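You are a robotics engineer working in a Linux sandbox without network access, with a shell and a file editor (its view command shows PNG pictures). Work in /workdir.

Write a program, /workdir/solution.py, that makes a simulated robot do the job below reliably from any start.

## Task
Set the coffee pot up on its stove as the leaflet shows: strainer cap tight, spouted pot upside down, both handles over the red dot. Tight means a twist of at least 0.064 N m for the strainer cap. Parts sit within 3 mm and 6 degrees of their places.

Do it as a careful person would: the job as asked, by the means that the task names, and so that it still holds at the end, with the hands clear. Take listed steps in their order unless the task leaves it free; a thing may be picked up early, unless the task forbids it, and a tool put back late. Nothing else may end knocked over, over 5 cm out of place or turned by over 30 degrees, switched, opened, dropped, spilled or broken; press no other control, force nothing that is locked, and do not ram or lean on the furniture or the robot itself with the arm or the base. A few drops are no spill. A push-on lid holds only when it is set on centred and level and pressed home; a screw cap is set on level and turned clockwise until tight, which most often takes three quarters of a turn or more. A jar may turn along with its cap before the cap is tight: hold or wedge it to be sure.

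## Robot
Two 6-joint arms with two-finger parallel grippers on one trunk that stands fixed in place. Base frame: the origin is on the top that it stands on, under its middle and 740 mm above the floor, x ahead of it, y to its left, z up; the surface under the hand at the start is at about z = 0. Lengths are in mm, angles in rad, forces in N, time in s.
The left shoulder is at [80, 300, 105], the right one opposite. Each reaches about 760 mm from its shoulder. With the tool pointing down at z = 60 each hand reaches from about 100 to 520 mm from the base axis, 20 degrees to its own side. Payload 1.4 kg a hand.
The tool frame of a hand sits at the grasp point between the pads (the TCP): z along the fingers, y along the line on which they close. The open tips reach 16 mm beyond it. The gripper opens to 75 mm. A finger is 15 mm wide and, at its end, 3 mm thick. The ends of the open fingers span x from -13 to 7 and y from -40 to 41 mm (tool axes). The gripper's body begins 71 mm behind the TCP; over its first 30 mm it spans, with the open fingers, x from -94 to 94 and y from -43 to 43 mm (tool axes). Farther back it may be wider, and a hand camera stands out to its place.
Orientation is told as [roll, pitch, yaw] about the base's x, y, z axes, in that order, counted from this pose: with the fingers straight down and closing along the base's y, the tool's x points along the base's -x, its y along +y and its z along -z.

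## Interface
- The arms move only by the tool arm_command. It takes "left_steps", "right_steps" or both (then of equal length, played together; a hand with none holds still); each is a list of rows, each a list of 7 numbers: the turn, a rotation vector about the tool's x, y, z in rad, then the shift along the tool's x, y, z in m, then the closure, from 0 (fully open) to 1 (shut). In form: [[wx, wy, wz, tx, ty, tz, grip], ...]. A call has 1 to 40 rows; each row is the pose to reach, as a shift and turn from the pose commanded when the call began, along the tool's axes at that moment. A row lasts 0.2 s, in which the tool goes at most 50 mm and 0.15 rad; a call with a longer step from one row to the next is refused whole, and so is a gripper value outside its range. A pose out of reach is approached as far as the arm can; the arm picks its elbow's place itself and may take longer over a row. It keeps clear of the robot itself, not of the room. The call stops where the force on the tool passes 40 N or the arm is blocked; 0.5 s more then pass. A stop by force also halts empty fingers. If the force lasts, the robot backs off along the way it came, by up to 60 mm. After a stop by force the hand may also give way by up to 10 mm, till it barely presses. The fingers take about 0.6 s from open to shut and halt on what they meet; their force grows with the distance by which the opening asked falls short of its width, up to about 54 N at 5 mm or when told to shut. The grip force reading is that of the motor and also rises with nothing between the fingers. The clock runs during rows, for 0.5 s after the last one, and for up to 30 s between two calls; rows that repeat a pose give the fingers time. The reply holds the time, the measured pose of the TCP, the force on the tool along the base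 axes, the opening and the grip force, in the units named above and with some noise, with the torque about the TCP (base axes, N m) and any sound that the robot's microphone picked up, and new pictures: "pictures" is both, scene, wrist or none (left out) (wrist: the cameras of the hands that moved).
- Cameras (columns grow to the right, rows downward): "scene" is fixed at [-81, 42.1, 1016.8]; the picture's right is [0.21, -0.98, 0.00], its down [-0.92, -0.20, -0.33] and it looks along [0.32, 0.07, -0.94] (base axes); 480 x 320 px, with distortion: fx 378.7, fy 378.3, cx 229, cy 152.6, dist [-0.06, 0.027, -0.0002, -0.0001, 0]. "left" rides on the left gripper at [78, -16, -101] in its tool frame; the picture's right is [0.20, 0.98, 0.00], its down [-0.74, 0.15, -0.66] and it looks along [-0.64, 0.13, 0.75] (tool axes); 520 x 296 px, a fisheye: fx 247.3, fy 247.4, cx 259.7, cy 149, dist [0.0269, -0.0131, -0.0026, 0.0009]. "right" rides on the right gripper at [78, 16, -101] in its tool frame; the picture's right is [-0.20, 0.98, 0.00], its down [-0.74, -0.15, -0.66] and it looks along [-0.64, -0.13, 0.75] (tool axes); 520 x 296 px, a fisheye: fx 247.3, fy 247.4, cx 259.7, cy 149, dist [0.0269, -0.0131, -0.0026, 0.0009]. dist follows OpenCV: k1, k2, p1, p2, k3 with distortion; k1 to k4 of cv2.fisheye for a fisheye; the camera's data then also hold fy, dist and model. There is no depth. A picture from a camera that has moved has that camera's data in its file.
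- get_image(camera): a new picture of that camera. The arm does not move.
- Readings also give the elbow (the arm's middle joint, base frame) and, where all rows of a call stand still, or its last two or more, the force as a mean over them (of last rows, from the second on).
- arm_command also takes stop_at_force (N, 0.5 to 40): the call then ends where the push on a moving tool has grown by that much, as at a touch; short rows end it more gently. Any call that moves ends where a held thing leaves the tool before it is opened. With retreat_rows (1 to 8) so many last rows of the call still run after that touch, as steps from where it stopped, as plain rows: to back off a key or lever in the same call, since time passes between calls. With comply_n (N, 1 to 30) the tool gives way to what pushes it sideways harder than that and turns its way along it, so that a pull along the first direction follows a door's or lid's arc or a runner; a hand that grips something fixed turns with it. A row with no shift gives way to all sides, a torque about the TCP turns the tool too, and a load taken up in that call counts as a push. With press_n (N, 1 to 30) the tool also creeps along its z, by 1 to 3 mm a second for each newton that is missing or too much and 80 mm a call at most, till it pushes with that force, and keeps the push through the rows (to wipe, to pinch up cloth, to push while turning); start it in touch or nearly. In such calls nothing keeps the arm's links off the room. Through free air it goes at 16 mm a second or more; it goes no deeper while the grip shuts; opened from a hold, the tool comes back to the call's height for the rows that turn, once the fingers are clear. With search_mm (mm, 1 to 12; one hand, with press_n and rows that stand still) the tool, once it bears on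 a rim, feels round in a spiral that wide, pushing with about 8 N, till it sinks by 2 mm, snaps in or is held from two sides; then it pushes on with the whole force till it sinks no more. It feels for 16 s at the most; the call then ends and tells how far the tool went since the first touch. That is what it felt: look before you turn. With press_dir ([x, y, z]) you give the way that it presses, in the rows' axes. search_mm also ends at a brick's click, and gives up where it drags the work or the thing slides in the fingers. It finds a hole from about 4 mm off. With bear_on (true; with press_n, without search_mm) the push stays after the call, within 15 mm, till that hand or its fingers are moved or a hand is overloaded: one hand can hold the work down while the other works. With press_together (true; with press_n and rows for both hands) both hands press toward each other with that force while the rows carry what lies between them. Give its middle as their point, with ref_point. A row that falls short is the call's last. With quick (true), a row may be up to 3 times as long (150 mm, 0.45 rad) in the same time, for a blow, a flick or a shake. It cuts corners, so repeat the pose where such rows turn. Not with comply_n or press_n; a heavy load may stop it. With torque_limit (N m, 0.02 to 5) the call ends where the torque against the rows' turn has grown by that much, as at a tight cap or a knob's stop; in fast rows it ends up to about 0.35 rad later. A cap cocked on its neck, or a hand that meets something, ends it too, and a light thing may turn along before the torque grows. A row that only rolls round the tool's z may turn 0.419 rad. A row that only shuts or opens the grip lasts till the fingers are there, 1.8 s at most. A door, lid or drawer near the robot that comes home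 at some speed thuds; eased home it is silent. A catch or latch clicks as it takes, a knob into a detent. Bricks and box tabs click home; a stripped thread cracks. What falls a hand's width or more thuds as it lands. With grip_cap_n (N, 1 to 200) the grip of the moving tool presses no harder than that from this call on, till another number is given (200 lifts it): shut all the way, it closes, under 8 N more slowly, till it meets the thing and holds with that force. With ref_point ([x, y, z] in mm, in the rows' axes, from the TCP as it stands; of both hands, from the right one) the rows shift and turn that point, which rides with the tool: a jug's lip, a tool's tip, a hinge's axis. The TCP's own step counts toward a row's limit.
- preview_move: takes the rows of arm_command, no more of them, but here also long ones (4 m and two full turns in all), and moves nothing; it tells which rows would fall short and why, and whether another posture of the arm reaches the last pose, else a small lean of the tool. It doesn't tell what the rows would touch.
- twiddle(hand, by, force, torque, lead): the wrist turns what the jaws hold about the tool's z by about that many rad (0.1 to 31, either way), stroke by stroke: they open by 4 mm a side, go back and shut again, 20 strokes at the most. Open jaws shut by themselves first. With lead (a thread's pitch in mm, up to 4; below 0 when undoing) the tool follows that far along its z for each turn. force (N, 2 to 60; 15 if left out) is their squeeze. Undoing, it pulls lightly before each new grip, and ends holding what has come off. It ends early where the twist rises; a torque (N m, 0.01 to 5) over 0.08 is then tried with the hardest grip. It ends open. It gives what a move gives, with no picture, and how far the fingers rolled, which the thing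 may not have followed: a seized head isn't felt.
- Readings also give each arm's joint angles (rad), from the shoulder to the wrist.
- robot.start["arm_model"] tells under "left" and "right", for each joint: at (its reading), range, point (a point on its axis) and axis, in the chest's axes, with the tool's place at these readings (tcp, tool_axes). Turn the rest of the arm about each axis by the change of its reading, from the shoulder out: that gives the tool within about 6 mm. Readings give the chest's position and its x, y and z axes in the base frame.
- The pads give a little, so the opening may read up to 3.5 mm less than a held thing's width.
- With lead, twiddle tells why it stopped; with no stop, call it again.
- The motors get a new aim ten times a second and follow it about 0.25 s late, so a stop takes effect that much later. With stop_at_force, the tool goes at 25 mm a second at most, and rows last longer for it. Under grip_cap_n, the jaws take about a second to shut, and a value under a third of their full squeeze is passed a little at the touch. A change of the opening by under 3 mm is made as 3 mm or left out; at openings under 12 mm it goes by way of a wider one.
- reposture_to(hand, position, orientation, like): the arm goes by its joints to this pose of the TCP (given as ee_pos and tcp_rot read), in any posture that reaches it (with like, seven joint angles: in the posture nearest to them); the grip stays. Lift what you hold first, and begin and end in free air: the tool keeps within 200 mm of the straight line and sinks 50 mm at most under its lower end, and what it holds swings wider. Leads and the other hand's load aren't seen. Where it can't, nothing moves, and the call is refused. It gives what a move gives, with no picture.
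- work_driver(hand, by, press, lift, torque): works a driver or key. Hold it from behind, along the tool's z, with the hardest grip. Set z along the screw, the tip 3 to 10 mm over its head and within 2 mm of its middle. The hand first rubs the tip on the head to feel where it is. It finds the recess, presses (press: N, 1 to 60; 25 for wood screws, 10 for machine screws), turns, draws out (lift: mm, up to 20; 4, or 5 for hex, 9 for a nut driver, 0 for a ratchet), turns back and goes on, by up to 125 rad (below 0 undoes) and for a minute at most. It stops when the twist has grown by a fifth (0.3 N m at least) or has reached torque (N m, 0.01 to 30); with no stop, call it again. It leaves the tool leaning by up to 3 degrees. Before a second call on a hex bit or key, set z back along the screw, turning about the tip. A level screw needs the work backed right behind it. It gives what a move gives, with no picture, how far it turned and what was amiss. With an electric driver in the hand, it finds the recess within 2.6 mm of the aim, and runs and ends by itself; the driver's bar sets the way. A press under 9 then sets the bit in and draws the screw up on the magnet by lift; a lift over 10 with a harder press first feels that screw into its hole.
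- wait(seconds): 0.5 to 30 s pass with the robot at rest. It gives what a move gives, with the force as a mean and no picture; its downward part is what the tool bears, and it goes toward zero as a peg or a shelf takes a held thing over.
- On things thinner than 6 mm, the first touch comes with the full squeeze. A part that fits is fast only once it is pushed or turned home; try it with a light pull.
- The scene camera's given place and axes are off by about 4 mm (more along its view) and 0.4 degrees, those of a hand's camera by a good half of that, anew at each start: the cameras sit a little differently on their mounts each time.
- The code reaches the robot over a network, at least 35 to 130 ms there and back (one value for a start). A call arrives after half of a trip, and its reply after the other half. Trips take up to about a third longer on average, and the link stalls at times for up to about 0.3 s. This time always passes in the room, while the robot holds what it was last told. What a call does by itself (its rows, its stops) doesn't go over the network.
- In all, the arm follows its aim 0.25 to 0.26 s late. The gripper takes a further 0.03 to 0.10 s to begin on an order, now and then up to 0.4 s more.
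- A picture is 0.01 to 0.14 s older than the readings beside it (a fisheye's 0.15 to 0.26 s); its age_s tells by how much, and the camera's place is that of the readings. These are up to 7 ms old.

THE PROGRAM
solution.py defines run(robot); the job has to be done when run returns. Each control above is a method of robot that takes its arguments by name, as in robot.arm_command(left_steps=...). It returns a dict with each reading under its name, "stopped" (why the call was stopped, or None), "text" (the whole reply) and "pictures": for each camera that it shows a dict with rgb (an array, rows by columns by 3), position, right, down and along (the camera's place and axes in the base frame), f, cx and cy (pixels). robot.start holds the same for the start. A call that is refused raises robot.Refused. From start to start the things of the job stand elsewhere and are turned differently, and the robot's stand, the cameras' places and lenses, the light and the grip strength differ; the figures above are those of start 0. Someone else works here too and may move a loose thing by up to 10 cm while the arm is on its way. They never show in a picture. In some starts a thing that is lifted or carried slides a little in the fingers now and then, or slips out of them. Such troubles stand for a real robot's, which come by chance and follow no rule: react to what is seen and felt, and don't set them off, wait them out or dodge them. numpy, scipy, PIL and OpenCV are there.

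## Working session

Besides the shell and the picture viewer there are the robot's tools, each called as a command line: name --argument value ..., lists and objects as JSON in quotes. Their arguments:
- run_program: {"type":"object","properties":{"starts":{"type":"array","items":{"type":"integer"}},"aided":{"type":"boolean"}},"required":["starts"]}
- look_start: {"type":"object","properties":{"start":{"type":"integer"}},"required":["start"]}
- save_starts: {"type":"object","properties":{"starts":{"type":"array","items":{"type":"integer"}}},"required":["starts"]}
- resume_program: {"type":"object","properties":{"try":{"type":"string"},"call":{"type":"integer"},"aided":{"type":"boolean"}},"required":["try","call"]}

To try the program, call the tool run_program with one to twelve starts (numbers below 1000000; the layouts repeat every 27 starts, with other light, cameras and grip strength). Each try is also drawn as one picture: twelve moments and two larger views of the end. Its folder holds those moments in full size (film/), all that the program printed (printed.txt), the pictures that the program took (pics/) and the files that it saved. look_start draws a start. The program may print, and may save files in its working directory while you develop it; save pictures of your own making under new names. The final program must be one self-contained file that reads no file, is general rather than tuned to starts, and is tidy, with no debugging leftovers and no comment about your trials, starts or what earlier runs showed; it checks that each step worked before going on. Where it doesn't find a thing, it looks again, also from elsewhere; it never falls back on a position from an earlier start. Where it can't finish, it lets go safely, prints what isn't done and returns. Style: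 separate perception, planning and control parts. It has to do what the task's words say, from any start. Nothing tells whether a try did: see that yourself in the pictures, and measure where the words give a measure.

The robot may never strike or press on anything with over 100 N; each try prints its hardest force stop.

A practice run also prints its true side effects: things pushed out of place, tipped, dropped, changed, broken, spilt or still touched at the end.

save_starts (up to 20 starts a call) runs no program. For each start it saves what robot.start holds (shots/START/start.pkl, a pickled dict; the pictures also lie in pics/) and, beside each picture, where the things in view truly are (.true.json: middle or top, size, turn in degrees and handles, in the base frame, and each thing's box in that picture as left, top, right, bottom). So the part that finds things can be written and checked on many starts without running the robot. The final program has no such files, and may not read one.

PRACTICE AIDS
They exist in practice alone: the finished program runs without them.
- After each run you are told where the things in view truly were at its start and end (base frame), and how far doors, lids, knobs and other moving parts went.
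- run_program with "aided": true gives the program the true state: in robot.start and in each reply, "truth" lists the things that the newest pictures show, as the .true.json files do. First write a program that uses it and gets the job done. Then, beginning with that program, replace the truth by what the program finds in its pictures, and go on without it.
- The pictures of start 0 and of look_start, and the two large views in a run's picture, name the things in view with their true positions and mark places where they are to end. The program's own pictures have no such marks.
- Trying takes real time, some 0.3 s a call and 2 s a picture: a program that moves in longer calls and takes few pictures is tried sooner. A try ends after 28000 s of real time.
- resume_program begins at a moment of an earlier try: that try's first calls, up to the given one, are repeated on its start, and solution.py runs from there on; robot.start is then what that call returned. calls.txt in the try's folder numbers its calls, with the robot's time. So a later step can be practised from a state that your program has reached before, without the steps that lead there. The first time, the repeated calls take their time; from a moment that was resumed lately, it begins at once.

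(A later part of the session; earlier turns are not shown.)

View /workdir/v/a.png

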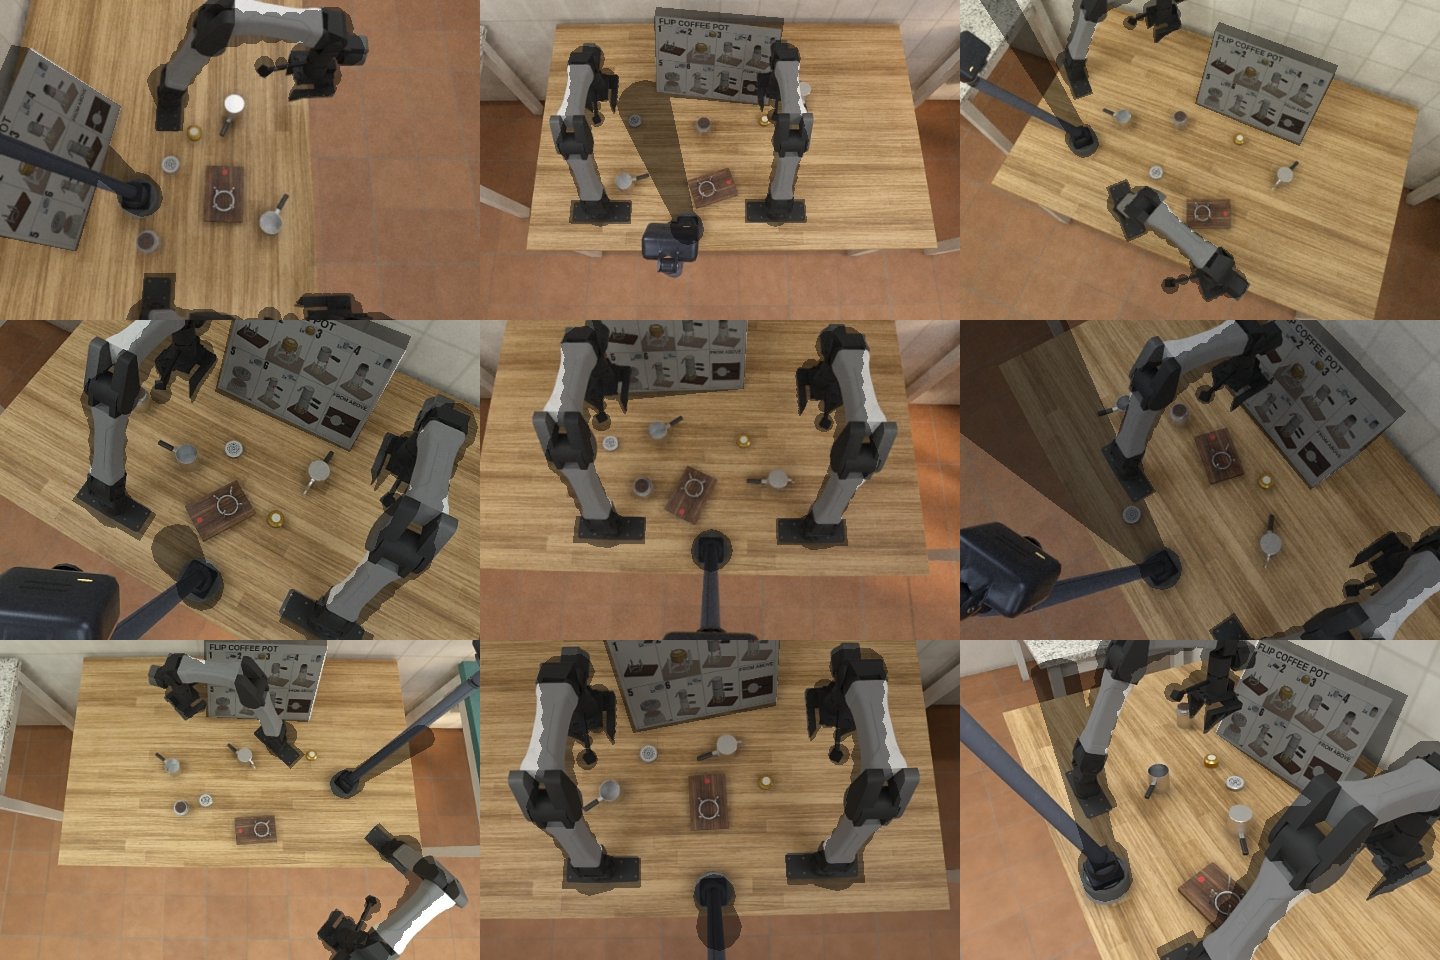

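```bash
cd /workdir && ls -la . src runs && cat src/1_geometry.py
```

```text
.:
total 768
drwxr-xr-x  8 agent agent   4096 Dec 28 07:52 .
drwxr-xr-x 22 root  root    4096 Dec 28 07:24 ..
-rw-r--r--  1 agent agent   8799 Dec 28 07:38 ba0.py
-rw-r--r--  1 agent agent 693763 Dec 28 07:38 ba5.pkl
-rw-r--r--  1 agent agent   2451 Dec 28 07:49 cstat.py
-rw-r--r--  1 agent agent    473 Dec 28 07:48 dv.py
-rw-r--r--  1 agent agent   1991 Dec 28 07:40 fing.py
-rw-r--r--  1 agent agent   2064 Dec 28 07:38 fitkin.py
-rw-r--r--  1 agent agent   1457 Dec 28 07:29 kin.py
-rw-r--r--  1 agent agent    251 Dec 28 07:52 lib.py
drwxr-xr-x  2 agent agent   4096 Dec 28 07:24 pics
drwxr-xr-x  7 agent agent   4096 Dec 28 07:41 runs
drwxr-xr-x 69 agent agent   4096 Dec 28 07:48 shots
-rw-r--r--  1 agent agent   3189 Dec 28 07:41 solution.py
drwxr-xr-x  2 agent agent   4096 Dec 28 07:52 src
drwxr-xr-x  3 agent agent   4096 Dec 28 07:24 start0
-rw-r--r--  1 agent agent     32 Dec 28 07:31 survey_head.py
-rw-r--r--  1 agent agent   1684 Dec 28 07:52 t_det.py
drwxr-xr-x  2 agent agent   4096 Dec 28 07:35 v
-rw-r--r--  1 agent agent   1718 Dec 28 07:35 vis.py

runs:
total 28
drwxr-xr-x 7 agent agent 4096 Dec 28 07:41 .
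drwxr-xr-x 8 agent agent 4096 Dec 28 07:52 ..
drwxr-xr-x 3 agent agent 4096 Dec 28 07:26 002_start1
drwxr-xr-x 4 agent agent 4096 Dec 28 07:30 004_start0
drwxr-xr-x 4 agent agent 4096 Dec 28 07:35 005_start26
drwxr-xr-x 4 agent agent 4096 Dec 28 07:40 006_start26
drwxr-xr-x 4 agent agent 4096 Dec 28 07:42 007_start26

src:
total 36
drwxr-xr-x 2 agent agent  4096 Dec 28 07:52 .
drwxr-xr-x 8 agent agent  4096 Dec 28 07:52 ..
-rw-r--r-- 1 agent agent  4659 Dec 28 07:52 1_geometry.py
-rw-r--r-- 1 agent agent 10003 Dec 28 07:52 2_models.py
-rw-r--r-- 1 agent agent  7492 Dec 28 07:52 3_perception.py
"""Sets a flip coffee pot up on its spirit stove.

The order is the leaflet's: burner into the ring, boiler onto the posts, basket into the
boiler, strainer cap screwed tight, spouted pot upside down on top, handles over the dot.

Parts of the file: geometry, models, perception, planning, control, the job.
Lengths are in mm, angles in rad, forces in N. Poses are 4 x 4 matrices.
"""
import itertools
from collections import namedtuple
from functools import partial
from math import acos, asin, atan2, cos, hypot, pi, radians, sin

import cv2
import numpy as np
from scipy.ndimage import gaussian_filter1d
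from scipy.spatial.transform import Rotation


class Trouble(Exception):
    """A step could not be done."""


# ======================================================================================
# Geometry
# ======================================================================================

def rot_x(a):
    return np.array([[1, 0, 0], [0, cos(a), -sin(a)], [0, sin(a), cos(a)]])


def rot_y(a):
    return np.array([[cos(a), 0, sin(a)], [0, 1, 0], [-sin(a), 0, cos(a)]])


def rot_z(a):
    return np.array([[cos(a), -sin(a), 0], [sin(a), cos(a), 0], [0, 0, 1]])


def pose(position=(0, 0, 0), rotation=None):
    matrix = np.eye(4)
    matrix[:3, 3] = position
    if rotation is not None:
        matrix[:3, :3] = rotation
    return matrix


def upright(x=0.0, y=0.0, z=0.0, yaw=0.0):
    return pose((x, y, z), rot_z(yaw))


def raised(matrix, height):
    return pose((0, 0, height)) @ matrix


def inverse(matrix):
    return pose(-matrix[:3, :3].T @ matrix[:3, 3], matrix[:3, :3].T)


def carry(matrix, points):
    return np.asarray(points, float) @ matrix[:3, :3].T + matrix[:3, 3]


def from_twist(twist):
    """The pose of a shift and a rotation vector."""
    return pose(twist[:3], cv2.Rodrigues(np.array(twist[3:], float))[0])


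def to_twist(matrix):
    return np.concatenate([matrix[:3, 3], cv2.Rodrigues(matrix[:3, :3].copy())[0].ravel()])


def yaw_of(matrix):
    return atan2(matrix[1, 0] - matrix[0, 1], matrix[0, 0] + matrix[1, 1])


def tilt_of(matrix):
    return acos(min(1.0, matrix[2, 2]))


def wrap(angle):
    return (angle + pi) % (2 * pi) - pi


def norm(vectors):
    return np.linalg.norm(vectors, axis=-1)


def unit(vectors):
    return vectors / (norm(vectors)[..., None] + 1e-12)


def ring(radius, z, count, x=0.0):
    angles = np.arange(count) * 2 * pi / count
    return np.column_stack([x + radius * np.cos(angles), radius * np.sin(angles), np.full(count, z)])


def lattice(xs, ys, zs):
    return np.array(list(itertools.product(xs, ys, zs)), float)


class Solid:
    """A box, or an upright cylinder, with its middle and half sizes."""

    def __init__(self, frame, half, is_round):
        self.frame, self.half, self.is_round = frame, np.array(half, float), is_round

    def placed(self, frame):
        return Solid(frame @ self.frame, self.half, self.is_round)

    def local(self, points):
        return (points - self.frame[:3, 3]) @ self.frame[:3, :3]

    def distance(self, points):
        local = np.abs(self.local(points))
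        if self.is_round:
            local = np.stack([np.hypot(local[..., 0], local[..., 1]), local[..., 2]], -1)
        beyond = local - self.half[-local.shape[-1]:]
        return norm(np.maximum(beyond, 0)) + np.minimum(beyond.max(-1), 0)

    def hides(self, points, eye, grow):
        """Which points the solid, grown on all sides, hides from the eye."""
        start = self.local(points)
        way = self.local(eye) - start + 1e-9
        half = self.half + grow
        low, high = (-half - start) / way, (half - start) / way
        enter, leave = np.minimum(low, high).max(-1), np.maximum(low, high).min(-1)
        if self.is_round:
            a = (way[:, :2] ** 2).sum(1)
            b = (way[:, :2] * start[:, :2]).sum(1)
            root = np.sqrt(np.maximum(b * b - a * ((start[:, :2] ** 2).sum(1) - half[0] ** 2), 0))
            enter, leave = np.maximum(enter, (-b - root) / a), np.minimum(leave, (-b + root) / a)
        return (enter < leave) & (leave > 0) & (enter < 1)

    def outline(self):
        """Points along the edges."""
        x, y, z = self.half
        if self.is_round:
            return carry(self.frame, np.vstack([ring(x, h, 12) for h in (-z, 0, z)]))
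        return carry(self.frame, lattice((-x, 0, x), (-y, y), (-z, z)))


def cylinder(radius, bottom, top):
    return Solid(pose((0, 0, (bottom + top) / 2)), (radius, radius, (top - bottom) / 2), True)


def box(low, high):
    low, high = np.array(low, float), np.array(high, float)
    return Solid(pose((low + high) / 2), (high - low) / 2, False)
```

```bash
cd /workdir && cat src/2_models.py
```

```text
# ======================================================================================
# Models: the robot
# ======================================================================================

HANDS = ("left", "right")
MIRROR = {"left": -1, "right": 1}
FOOT = {"left": np.array([60.0, 300.0, 0.0]), "right": np.array([60.0, -300.0, 0.0])}
SHOULDER_OUT, SHOULDER_UP, UPPER_ARM, WRIST_DROP = 20.0, 105.0, 264.0, 74.0
FOREARM, ELBOW_CRANK = hypot(245, 60), atan2(60, 245)
WRIST_IN_TOOL = np.array([-44.0, 0.0, -166.3])
MOVING_JOINTS = [0, 1, 3, 4, 5, 6]
JOINT_LOW = np.array([-2.583, -1.535, 0.035, -1.535, 0.035, -2.059])
JOINT_HIGH = np.array([3.019, 2.059, 3.054, 1.535, 3.106, 2.059])
DOWN = np.diag([-1.0, 1.0, -1.0])
FULL_OPENING = 75.0
CAMERA_IN_TOOL = {
    hand: pose((78.2, 16.1 * m, -99.8), rot_z(m * 0.2049) @ rot_y(-0.7163) @ rot_z(pi / 2))
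    for hand, m in MIRROR.items()}

# A finger from its end back: z, the x of its two edges, and its thickness (tool axes).
FINGER_PROFILE = np.array([[15.5, -4, 6.5, 3], [0, -19, 8, 6], [-20, -38, 9, 10],
                           [-40, -62, 10, 19], [-58, -98, 10, 27], [-80, -98, 10, 27]])


def arm_chain(hand, q):
    """The tool's pose, and a point on each joint's axis with the axes."""
    m = MIRROR[hand]
    swing = rot_z(m * q[0])
    out, side, up = swing.T
    shoulder = FOOT[hand] + SHOULDER_OUT * out + SHOULDER_UP * up
    elbow = shoulder + UPPER_ARM * (sin(q[1]) * out + cos(q[1]) * up)
    slope = q[1] + q[2] - ELBOW_CRANK
    knuckle = elbow + FOREARM * (sin(slope) * out + cos(slope) * up)
    pitched = swing @ rot_y(q[1] + q[2] + q[3] - pi)
    wrist = knuckle - WRIST_DROP * pitched[:, 2]
    turned = pitched @ rot_x(-m * (q[4] - pi / 2)) @ rot_z(-m * q[5])
    tool = pose(wrist - turned @ DOWN @ WRIST_IN_TOOL, turned @ DOWN)
    points = np.array([FOOT[hand], shoulder, elbow, knuckle, wrist, wrist])
    axes = np.array([m * up, side, side, side, -m * pitched[:, 0], -m * turned[:, 2]])
    return tool, points, axes


def tool_pose(hand, q):
    return arm_chain(hand, q)[0]


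def jacobian(hand, q):
    tool, points, axes = arm_chain(hand, q)
    return np.vstack([np.cross(axes, tool[:3, 3] - points).T, axes.T])


def joints_for(hand, tool):
    """The joint angles, elbow up, for a pose of the tool; None beyond the arm's length."""
    m = MIRROR[hand]
    x, y, z = carry(tool, WRIST_IN_TOOL) - FOOT[hand]
    swing = atan2(y, x)
    rest = rot_z(-swing) @ tool[:3, :3] @ DOWN
    pitch = atan2(rest[0, 2], rest[2, 2])
    out = hypot(x, y) - SHOULDER_OUT + WRIST_DROP * sin(pitch)
    up = z - SHOULDER_UP + WRIST_DROP * cos(pitch)
    cosine = (out ** 2 + up ** 2 - UPPER_ARM ** 2 - FOREARM ** 2) / (2 * UPPER_ARM * FOREARM)
    if abs(cosine) > 0.985:
        return None
    bend = acos(cosine)
    lift = atan2(out, up) - atan2(FOREARM * sin(bend), UPPER_ARM + FOREARM * cosine)
    elbow = bend + ELBOW_CRANK
    return np.array([m * swing, lift, elbow, pitch + pi - lift - elbow,
                     pi / 2 + m * asin(rest[1, 2]), -m * atan2(rest[1, 0], rest[1, 1])])


def finger_balls(opening):
    """Balls (x, y, z, radius) that fill both fingers, in the tool frame."""
    balls = []
    for z in (14, 10, 5, 0, -6, -12, -20, -29, -40, -55, -70):
        back, front, thick = (np.interp(-z, -FINGER_PROFILE[:, 0], FINGER_PROFILE[:, k])
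                              for k in (1, 2, 3))
        radius = thick / 2
        for x in np.linspace(back + radius, front - radius, 3 if z > -10 else 5):
            balls += [(x, side * (opening / 2 + radius), z, radius) for side in (-1, 1)]
    return np.array(balls)


def palm_balls(hand):
    """Balls round the gripper's body and its camera, in the tool frame."""
    y = CAMERA_IN_TOOL[hand][1, 3]
    return np.array([(x, side, -96, 27) for x in (-12, -45, -78) for side in (-30, 0, 30)]
                    + [(-44, 0, -135, 36), (15, y / 2, -122, 14), (45, y, -122, 14), (84, y, -109, 24)])


def link_balls(points, axes, m):
    """Balls along the upper arm (the first six), the forearm and the wrist."""
    _, shoulder, elbow, knuckle, wrist, _ = points
    centres = np.vstack([np.linspace(shoulder, elbow, 6), np.linspace(elbow, knuckle, 7),
                         wrist, wrist - m * 55 * axes[4]])
    return np.column_stack([centres, [42] * 6 + [52, 42, 36, 34, 34, 38, 46, 38, 40]])


def arm_balls(hand, q, fingers, tool=None):
    """Balls round a whole arm: 15 for its links, then the hand's."""
    read_tool, points, axes = arm_chain(hand, q)
    balls = np.vstack([palm_balls(hand), fingers])
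    balls[:, :3] = carry(read_tool if tool is None else tool, balls[:, :3])
    return np.vstack([link_balls(points, axes, MIRROR[hand]), balls])


MAST = [cylinder(52, 0, 75), cylinder(30, 0, 1000)]
ARM_STANDS = [solid.placed(pose(FOOT[hand])) for hand in HANDS
              for solid in (box((-38, -102, 0), (38, 102, 20)), cylinder(50, 0, 110))]


# ======================================================================================
# Models: the things
# ======================================================================================
# A thing's frame lies on its axis at its foot; x points to the handle or to the red dot.

BRIGHTNESS, WARMTH, REDNESS, BLUE = range(4)

# An outline to fit: points with their outward directions and tangents, the picture channel
# it shows in, the sign of the step outward, and from which side it can be used.
Edge = namedtuple("Edge", "points outward tangent channel sign side")

# solids: its shape. edges: for the exact fit. patches: (material, points) for the search.
Thing = namedtuple("Thing", "height has_yaw solids edges patches")


def round_edge(radius, z, channel, sign, side="all", x=0.0, count=48):
    outward = ring(1, 0, count)
    return Edge(ring(radius, z, count, x), outward, np.cross((0, 0, 1), outward), channel, sign, side)


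def straight_edge(start, end, outward, channel, sign, side="all", count=20):
    points = np.linspace(start, end, count + 2)[1:-1]
    return Edge(points, np.tile(outward, (count, 1)), np.tile(unit(points[1] - points[0]), (count, 1)),
                channel, sign, side)


def board_edges(z, side):
    corners = [(-55, -51.8, z), (98, -51.8, z), (98, 51.8, z), (-55, 51.8, z)]
    outward = [(0, -1, 0), (1, 0, 0), (0, 1, 0), (-1, 0, 0)]
    return [straight_edge(corners[k], corners[(k + 1) % 4], outward[k], BRIGHTNESS, 1, side)
            for k in range(4)]


def can(handle_z, rim_z, extra=()):
    """The boiler and the pot: a metal can with a black handle."""
    handle = [straight_edge((47, 0, handle_z), (86, 0, handle_z), (0, 6.8 * side, 0),
                            BRIGHTNESS, 1, "rod", 12) for side in (-1, 1)]
    return Thing(
        60, True,
        [cylinder(28, 0, 60), box((28, -7, handle_z - 6), (88, 7, handle_z + 6)), *extra],
        [round_edge(28.1, rim_z, WARMTH, 1, count=64)] + handle,
        [("metal", np.vstack([ring(21, 60, 10), ring(9, 60, 4)])),
         ("wood", ring(39, 60, 14)[1:]),
         ("black", lattice((52, 62, 72, 82), [0], [handle_z])),
         ("wood", np.vstack([lattice((60, 80), (-17, 17), [handle_z]), (100, 0, handle_z)]))])


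THINGS = {
    "stove": Thing(
        67, True,
        [box((-55, -52, 0), (98, 52, 14))]
        + [box((27, -2, 14), (39, 2, 67)).placed(upright(yaw=pi / 4 + k * pi / 2)) for k in range(4)],
        board_edges(14, "far") + board_edges(0, "near")
        + [round_edge(27.3, 20.5, BRIGHTNESS, -1, "far"), round_edge(24, 20.5, BRIGHTNESS, 1, "near"),
           round_edge(7, 14, REDNESS, -1, x=80.7, count=20)],
        [("brown", np.vstack([lattice((-46, 0, 44, 66, 90), (-43, 43), [14]),
                              lattice((-46, 44, 60), (-12, 12), [14])])),
         ("red", ring(2, 14, 3, 80.7)),
         ("wood", np.vstack([lattice((-40, 0, 40, 80), (-68, 68), [7]),
                             lattice((-71, 114), (-30, 30), [7])]))]),
    "burner": Thing(
        24, False, [cylinder(22, 0, 17), cylinder(17, 0, 24)],
        [round_edge(11.1, 23.5, BLUE, -1, count=32)],
        [("metal", ring(4, 24, 4)), ("brass", ring(18, 21, 10)), ("wood", ring(38, 14, 10))]),
    "boiler": can(47, 60),
    "basket": Thing(
        68, False, [cylinder(26, 0, 50), cylinder(28, 49, 53), cylinder(23.5, 50, 67)],
        [round_edge(21.3, 66.5, BRIGHTNESS, 1), round_edge(28.3, 50.5, WARMTH, 1, "near")],
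        [("brown", np.vstack([ring(14, 66, 8), ring(5, 66, 3)])), ("metal", ring(24.5, 64, 12)),
         ("wood", ring(43, 58, 12))]),
    "cap": Thing(
        13, False, [cylinder(25.4, 0, 12.5)],
        [round_edge(25.3, 12.1, WARMTH, 1, count=64)],
        [("bright metal", ring(21, 13, 10)), ("metal", ring(10, 13, 6)), ("wood", ring(33, 12, 12))]),
    "pot": can(18, 58.8, [box((-59, -5, 14), (-28, 5, 56))]),
}

# The leaflet leans back from its foot at y = -96; the wall is behind it.
LEAFLET_FACE = pose((0, -96, 0), rot_x(radians(60)))
LEAFLET_SOLIDS = [box((-212, 0, -12), (212, 308, 0)).placed(LEAFLET_FACE),
                  box((-212, -20, 0), (212, 98, 130)), box((-212, 50, 0), (212, 98, 265))]
LEAFLET_PATCHES = [
    ("bright metal", carry(LEAFLET_FACE, np.vstack([lattice(range(-190, 200, 38), [12], [0]),
                                                    lattice((-196, 196), (30, 130, 170, 280), [0]),
                                                    lattice((-100, 2, 100), (50, 110, 200), [0])]))),
    ("brown", carry(LEAFLET_FACE, [(-140, 190, 0), (-160, 194, 0), (65, 45, 0), (180, 52, 0),
                                   (125, 50, 0), (175, 90, 0), (125, 92, 0)])),
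    ("wood", np.vstack([lattice(range(-200, 201, 50), [-112], [0]), lattice((-232, 232), [-90], [0])]))]

# Outlines of the open fingers as their own hand's camera sees them.
FINGER_EDGES = [edge for side in (-1, 1) for edge in (
    straight_edge((-5.5, 37.5 * side, 14), (-30, 37.5 * side, -12), (-1, 0, 1), BRIGHTNESS, 1),
    straight_edge((6.6, 40.6 * side, 14), (8.5, 46 * side, -12), (1, side, 0), BRIGHTNESS, 1))]
```

```bash
cd /workdir && cat src/3_perception.py && cat t_det.py lib.py dv.py vis.py
```

```text
# ======================================================================================
# Perception: pictures
# ======================================================================================

def ramp(values, start, end):
    return np.clip((values - start) / (end - start), 0, 1)


def sample(image, pixels, outside=0.0):
    pixels = np.asarray(pixels, np.float32)
    rows = pixels.reshape(len(pixels), -1, 2)
    return cv2.remap(image, rows[..., 0], rows[..., 1], cv2.INTER_LINEAR,
                     borderValue=outside).reshape(pixels.shape[:-1])


class Picture:
    """A picture with its lens, balanced on the colour of the table."""

    def __init__(self, data, usual_wood=None):
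        axes = np.array([data["right"], data["down"], data["along"]], float).T
        self.pose = pose(data["position"], Rotation.from_matrix(axes).as_matrix())
        self.focal = np.array([data["f"], data.get("fy", data["f"])])
        self.centre = np.array([data["cx"], data["cy"]])
        self.distortion = np.array(data.get("dist", np.zeros(5)), float)
        self.is_fisheye = data.get("model") == "fisheye"
        rgb = np.asarray(data["rgb"], np.float32) + 4
        self.wood = self.table_colour(rgb, usual_wood)
        self.balanced = rgb / self.wood
        red, green, blue = np.moveaxis(self.balanced * np.float32([165, 135, 95]), -1, 0)
        self.channels = [(red + 2 * green + blue) / 4, red - blue, red - green, blue.copy()]
        self.usable = np.ones(rgb.shape[:2], np.float32)
        if self.is_fisheye:
            rows, columns = np.indices(rgb.shape[:2])
            self.usable[np.hypot(columns - self.centre[0], rows - self.centre[1]) > 250] = 0

    @staticmethod
    def table_colour(rgb, usual):
        red, green, blue = np.moveaxis(rgb, -1, 0)
        tint, hue = (red - blue) / (red + blue), (green - blue) / np.maximum(red - blue, 1)
        wood = (tint > 0.13) & (tint < 0.45) & (hue > 0.48) & (hue < 0.9) & (green > 70)
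        if wood.mean() < 0.05:
            return np.float32([169, 139, 99]) if usual is None else usual
        return np.median(rgb[wood], axis=0)

    def pixels(self, points):
        """Where points, given in the camera's frame, show; far outside where they cannot."""
        x, y, z = np.moveaxis(points, -1, 0)
        k = self.distortion
        if self.is_fisheye:
            radius = np.hypot(x, y) + 1e-9
            angle = np.arctan2(radius, z)
            square = angle ** 2
            scale = angle * (1 + square * (k[0] + square * (k[1] + square * (k[2] + square * k[3])))) / radius
            flat, is_seen = np.stack([x * scale, y * scale], -1), angle < 1.4
        else:
            x, y = x / np.maximum(z, 1), y / np.maximum(z, 1)
            square = x * x + y * y
            scale = 1 + square * (k[0] + square * (k[1] + square * k[4]))
            flat = np.stack([x * scale + 2 * k[2] * x * y + k[3] * (square + 2 * x * x),
                             y * scale + 2 * k[3] * x * y + k[2] * (square + 2 * y * y)], -1)
            is_seen = square < 2.2
        return np.where(is_seen[..., None], flat * self.focal + self.centre, -999.0)

    def project(self, points):
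        return self.pixels(carry(inverse(self.pose), points))

    def mask_hull(self, points, grow=0):
        """Marks the hull of points, given in the camera's frame, as of no use."""
        pixels = self.pixels(points)
        pixels = pixels[pixels[:, 0] > -900]
        if len(pixels) > 2:
            hull = cv2.convexHull(np.round(pixels).astype(np.int32))
            cv2.fillConvexPoly(self.usable, hull, 0)
            if grow:
                cv2.polylines(self.usable, [hull], True, 0, 2 * grow)

    def mask_balls(self, balls):
        for *centre, radius in balls:
            centre = carry(inverse(self.pose), centre)
            if centre[2] > 1.5 * radius:
                self.mask_hull(centre + ring(radius, 0, 10))

    def mask_solids(self, solids):
        for solid in solids:
            self.mask_hull(carry(inverse(self.pose), solid.outline()))

    def mask_fingers(self, tool_in_camera, opening):
        for side, k in itertools.product((-1, 1), range(len(FINGER_PROFILE) - 1)):
            corners = [(x, side * (opening / 2 + y), z) for z, back, front, thick in FINGER_PROFILE[k:k + 2]
                       for x in (back, front) for y in (0, thick)]
            self.mask_hull(carry(tool_in_camera, corners), grow=4)
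        self.mask_hull(carry(tool_in_camera, lattice((-98, 10), range(-70, 71, 20), (-66, -90))))

    def materials(self):
        """For each material, from -1 to 1 how well a pixel agrees with it; 0 where hidden."""
        red, green, blue = np.moveaxis(np.log(cv2.GaussianBlur(self.balanced, (0, 0), 0.5)), -1, 0)
        light, cold = green, blue - red
        reddish = red - green + 0.35 * cold
        metal = ramp(cold, 0.2, 0.4)
        brown = ramp(reddish, 0.02, 0.06) * ramp(light, -0.1, -0.35) * ramp(cold, 0.48, 0.36)
        black = ramp(light, -0.35, -0.75)
        brass = ramp(cold, -0.05, -0.28) * ramp(reddish, 0.1, 0.03)
        chances = {
            "metal": metal, "bright metal": metal * ramp(light, -0.55, -0.25),
            "brown": brown, "black": black, "brass": brass, "red": ramp(reddish, 0.12, 0.24),
            "wood": ramp(cold, 0.32, 0.14) * (1 - black) * ramp(reddish, 0.09, 0.05) * (1 - 0.5 * brass)}
        return {name: ((2 * chance - 1) * self.usable).astype(np.float32)
                for name, chance in chances.items()}


# ======================================================================================
# Perception: finding things by their colours
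# ======================================================================================

Find = namedtuple("Find", "score x y yaw")


def find(picture, materials, patches, area, step, turns, strictness=0.5, count=1):
    """The best places on the table, within (x0, y0, x1, y1), for a set of coloured patches."""
    margin = int(max(norm(points[:, :2]).max() for _, points in patches) / step) + 2
    xs, ys = np.arange(area[0], area[2], step), np.arange(area[1], area[3], step)
    grid = np.stack(np.meshgrid(area[0] + step * np.arange(-margin, len(xs) + margin),
                                area[1] + step * np.arange(-margin, len(ys) + margin), [0.0],
                                indexing="ij"), -1)[:, :, 0]
    layers = {(material, z): sample(materials[material], picture.project(grid + (0, 0, z)))
              for material, points in patches for z in set(points[:, 2])}
    best, best_yaw = np.full((len(xs), len(ys)), -1.0), np.zeros((len(xs), len(ys)))
    for yaw in np.arange(turns) * 2 * pi / turns:
        agreements = []
        for material, points in patches:
            cells = np.round(carry(upright(yaw=yaw), points) / step).astype(int) + margin
            agreements.append(sum(layers[material, z][i:i + len(xs), j:j + len(ys)]
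                                  for (i, j, _), z in zip(cells, points[:, 2])) / len(points))
        score = (1 - strictness) * np.mean(agreements, 0) + strictness * np.min(agreements, 0)
        best_yaw[score > best] = yaw
        best = np.maximum(best, score)
    best = cv2.GaussianBlur(best, (0, 0), 0.7)
    finds = []
    for _ in range(count):
        i, j = np.unravel_index(best.argmax(), best.shape)
        finds.append(Find(float(best[i, j]), xs[i], ys[j], best_yaw[i, j]))
        best[np.hypot(*np.meshgrid(xs - xs[i], ys - ys[j], indexing="ij")) < 45] = -1
    return finds


from lib import *
import time,sys
s,T=shot(0)
for h in HANDS:
    q=np.array(s[h+'_joint angles'])[MOVING_JOINTS]; t=tool_pose(h,q); print(t[:3,3]-s[h+'_ee_pos'],np.abs(joints_for(h,t)-q).max(),to_twist(inverse(t@CAMERA_IN_TOOL[h])@Picture(s['pictures'][h]).pose)*[1,1,1,1e3,1e3,1e3])
AREA=(-150,-850,800,850); ims=[]; t0=time.time()
for i in range(int(sys.argv[1]),int(sys.argv[2])):
    s,T=shot(i); p=Picture(s['pictures']['scene'])
    for h in HANDS: p.mask_balls(arm_balls(h,np.array(s[h+'_joint angles'])[MOVING_JOINTS],finger_balls(75)))
    p.mask_solids(MAST+ARM_STANDS); M=p.materials(); out='%2d'%i
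    f=find(p,M,LEAFLET_PATCHES,(-500,-1000,1000,1000),12,90,0.2)[0]
    out+=' leaf %.2f'%f.score+(' %3.0f %3.0f'%(hypot(f.x-T['leaflet'][0],f.y-T['leaflet'][1]),np.degrees(wrap(f.yaw-T['leaflet'][2]))) if 'leaflet' in T else ' (%d %d %d)'%(f.x,f.y,np.degrees(f.yaw)))
    p.mask_solids([x.placed(upright(f.x,f.y,0,f.yaw)) for x in LEAFLET_SOLIDS]); M=p.materials()
    im=(s['pictures']['scene']['rgb'][...,::-1]*(0.55+0.45*p.usable[...,None])).astype(np.uint8).copy()
    for n,th in THINGS.items():
        fs=find(p,M,th.patches,AREA,4,48 if th.has_yaw else 1,count=4)
        def lab(f):
            for k in THINGS:
                if hypot(f.x-T[k][0],f.y-T[k][1])<(25 if k==n else 45): return k
            return '?'
        tr=[f.score for f in fs if lab(f)==n]; fa=[f for f in fs if lab(f)=='?']; ot=[f for f in fs if lab(f) not in (n,'?')]
        out+=' | %s %4s ?%5.2f o%5.2f'%(n[:3],'%.2f'%tr[0] if tr else '-',fa[0].score if fa else -1,ot[0].score if ot else -1)
    print(out); ims.append(im)
print(time.time()-t0)
cv2.imwrite('v/a.png',grid(ims[8:17],3))
import glob as _g
exec(compile(''.join(open(f).read() for f in sorted(_g.glob('/workdir/src/[0-9]_*.py'))),'src','exec'))
import pickle, json
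np.set_printoptions(precision=2,suppress=True,linewidth=170)
from dv import shot, tpose
from vis import grid
from vis import *
import json
def shot(i):
    s=pickle.load(open(f'shots/{i}/start.pkl','rb')); T={}
    for c in ['scene','left','right']:
        for t in json.load(open(f'shots/{i}/pics/000_{c}.true.json'))['things']: T[t['name'].split()[-1]]=t
    return s,{n:tpose(n,t) for n,t in T.items()}
def tpose(n,t):
    a=np.radians(t['yaw']); o={'boiler':-30,'pot':-14.5,'stove':-21.5}.get(n,0)
    return np.array([t['centre'][0]+o*np.cos(a),t['centre'][1]+o*np.sin(a),a])
import numpy as np, cv2, pickle
from kin import *
np.set_printoptions(precision=3,suppress=True,linewidth=170)
class Cam:
    def __init__(s,pic):
        s.rgb=pic['rgb']; s.p=np.array(pic['position'],float)
        R=np.array([pic['right'],pic['down'],pic['along']]).T; u,_,v=np.linalg.svd(R); s.R=u@v
        s.f=np.array([pic['f'],pic['fy']]); s.c=np.array([pic['cx'],pic['cy']]); s.d=np.array(pic['dist']); s.fish=pic['model']=='fisheye'
    def projc(s,X):
        if s.fish:
            r=np.hypot(X[...,0],X[...,1])+1e-9; t=np.arctan2(r,X[...,2]); t2=t*t; k=s.d
            return X[...,:2]*((t*(1+t2*(k[0]+t2*(k[1]+t2*(k[2]+t2*k[3])))))/r)[...,None]*s.f+s.c
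        x=X[...,0]/X[...,2]; y=X[...,1]/X[...,2]; r2=x*x+y*y; k1,k2,p1,p2,k3=s.d
        g=1+r2*(k1+r2*(k2+r2*k3))
        return np.stack([x*g+2*p1*x*y+p2*(r2+2*x*x),y*g+p1*(r2+2*y*y)+2*p2*x*y],-1)*s.f+s.c
    def proj(s,X): return s.projc((np.asarray(X,float)-s.p)@s.R)
    def rayc(s,uv):
        m=(np.asarray(uv,float)-s.c)/s.f; k=s.d
        td=np.hypot(m[...,0],m[...,1])+1e-12; t=td.copy()
        for _ in range(8):
            t2=t*t; t=td/(1+t2*(k[0]+t2*(k[1]+t2*(k[2]+t2*k[3]))))
        return np.concatenate([m*(np.sin(t)/td)[...,None],np.cos(t)[...,None]],-1)
def crop(cam,X,half=55,n=330):
    z=X-cam.p; D=np.linalg.norm(z); z/=D
    x=np.cross(z,[0,0,1.]); x/=np.linalg.norm(x); y=np.cross(z,x)
    g=np.linspace(-half,half,n); P=X+g[None,:,None]*x+g[:,None,None]*y
    uv=cam.proj(P).astype(np.float32)
    return cv2.remap(cam.rgb[:,:,::-1],uv[...,0],uv[...,1],cv2.INTER_CUBIC)
def grid(ims,c):
    ims=list(ims)
    while len(ims)%c: ims.append(ims[0]*0)
    return np.vstack([np.hstack(ims[i:i+c]) for i in range(0,len(ims),c)])
```

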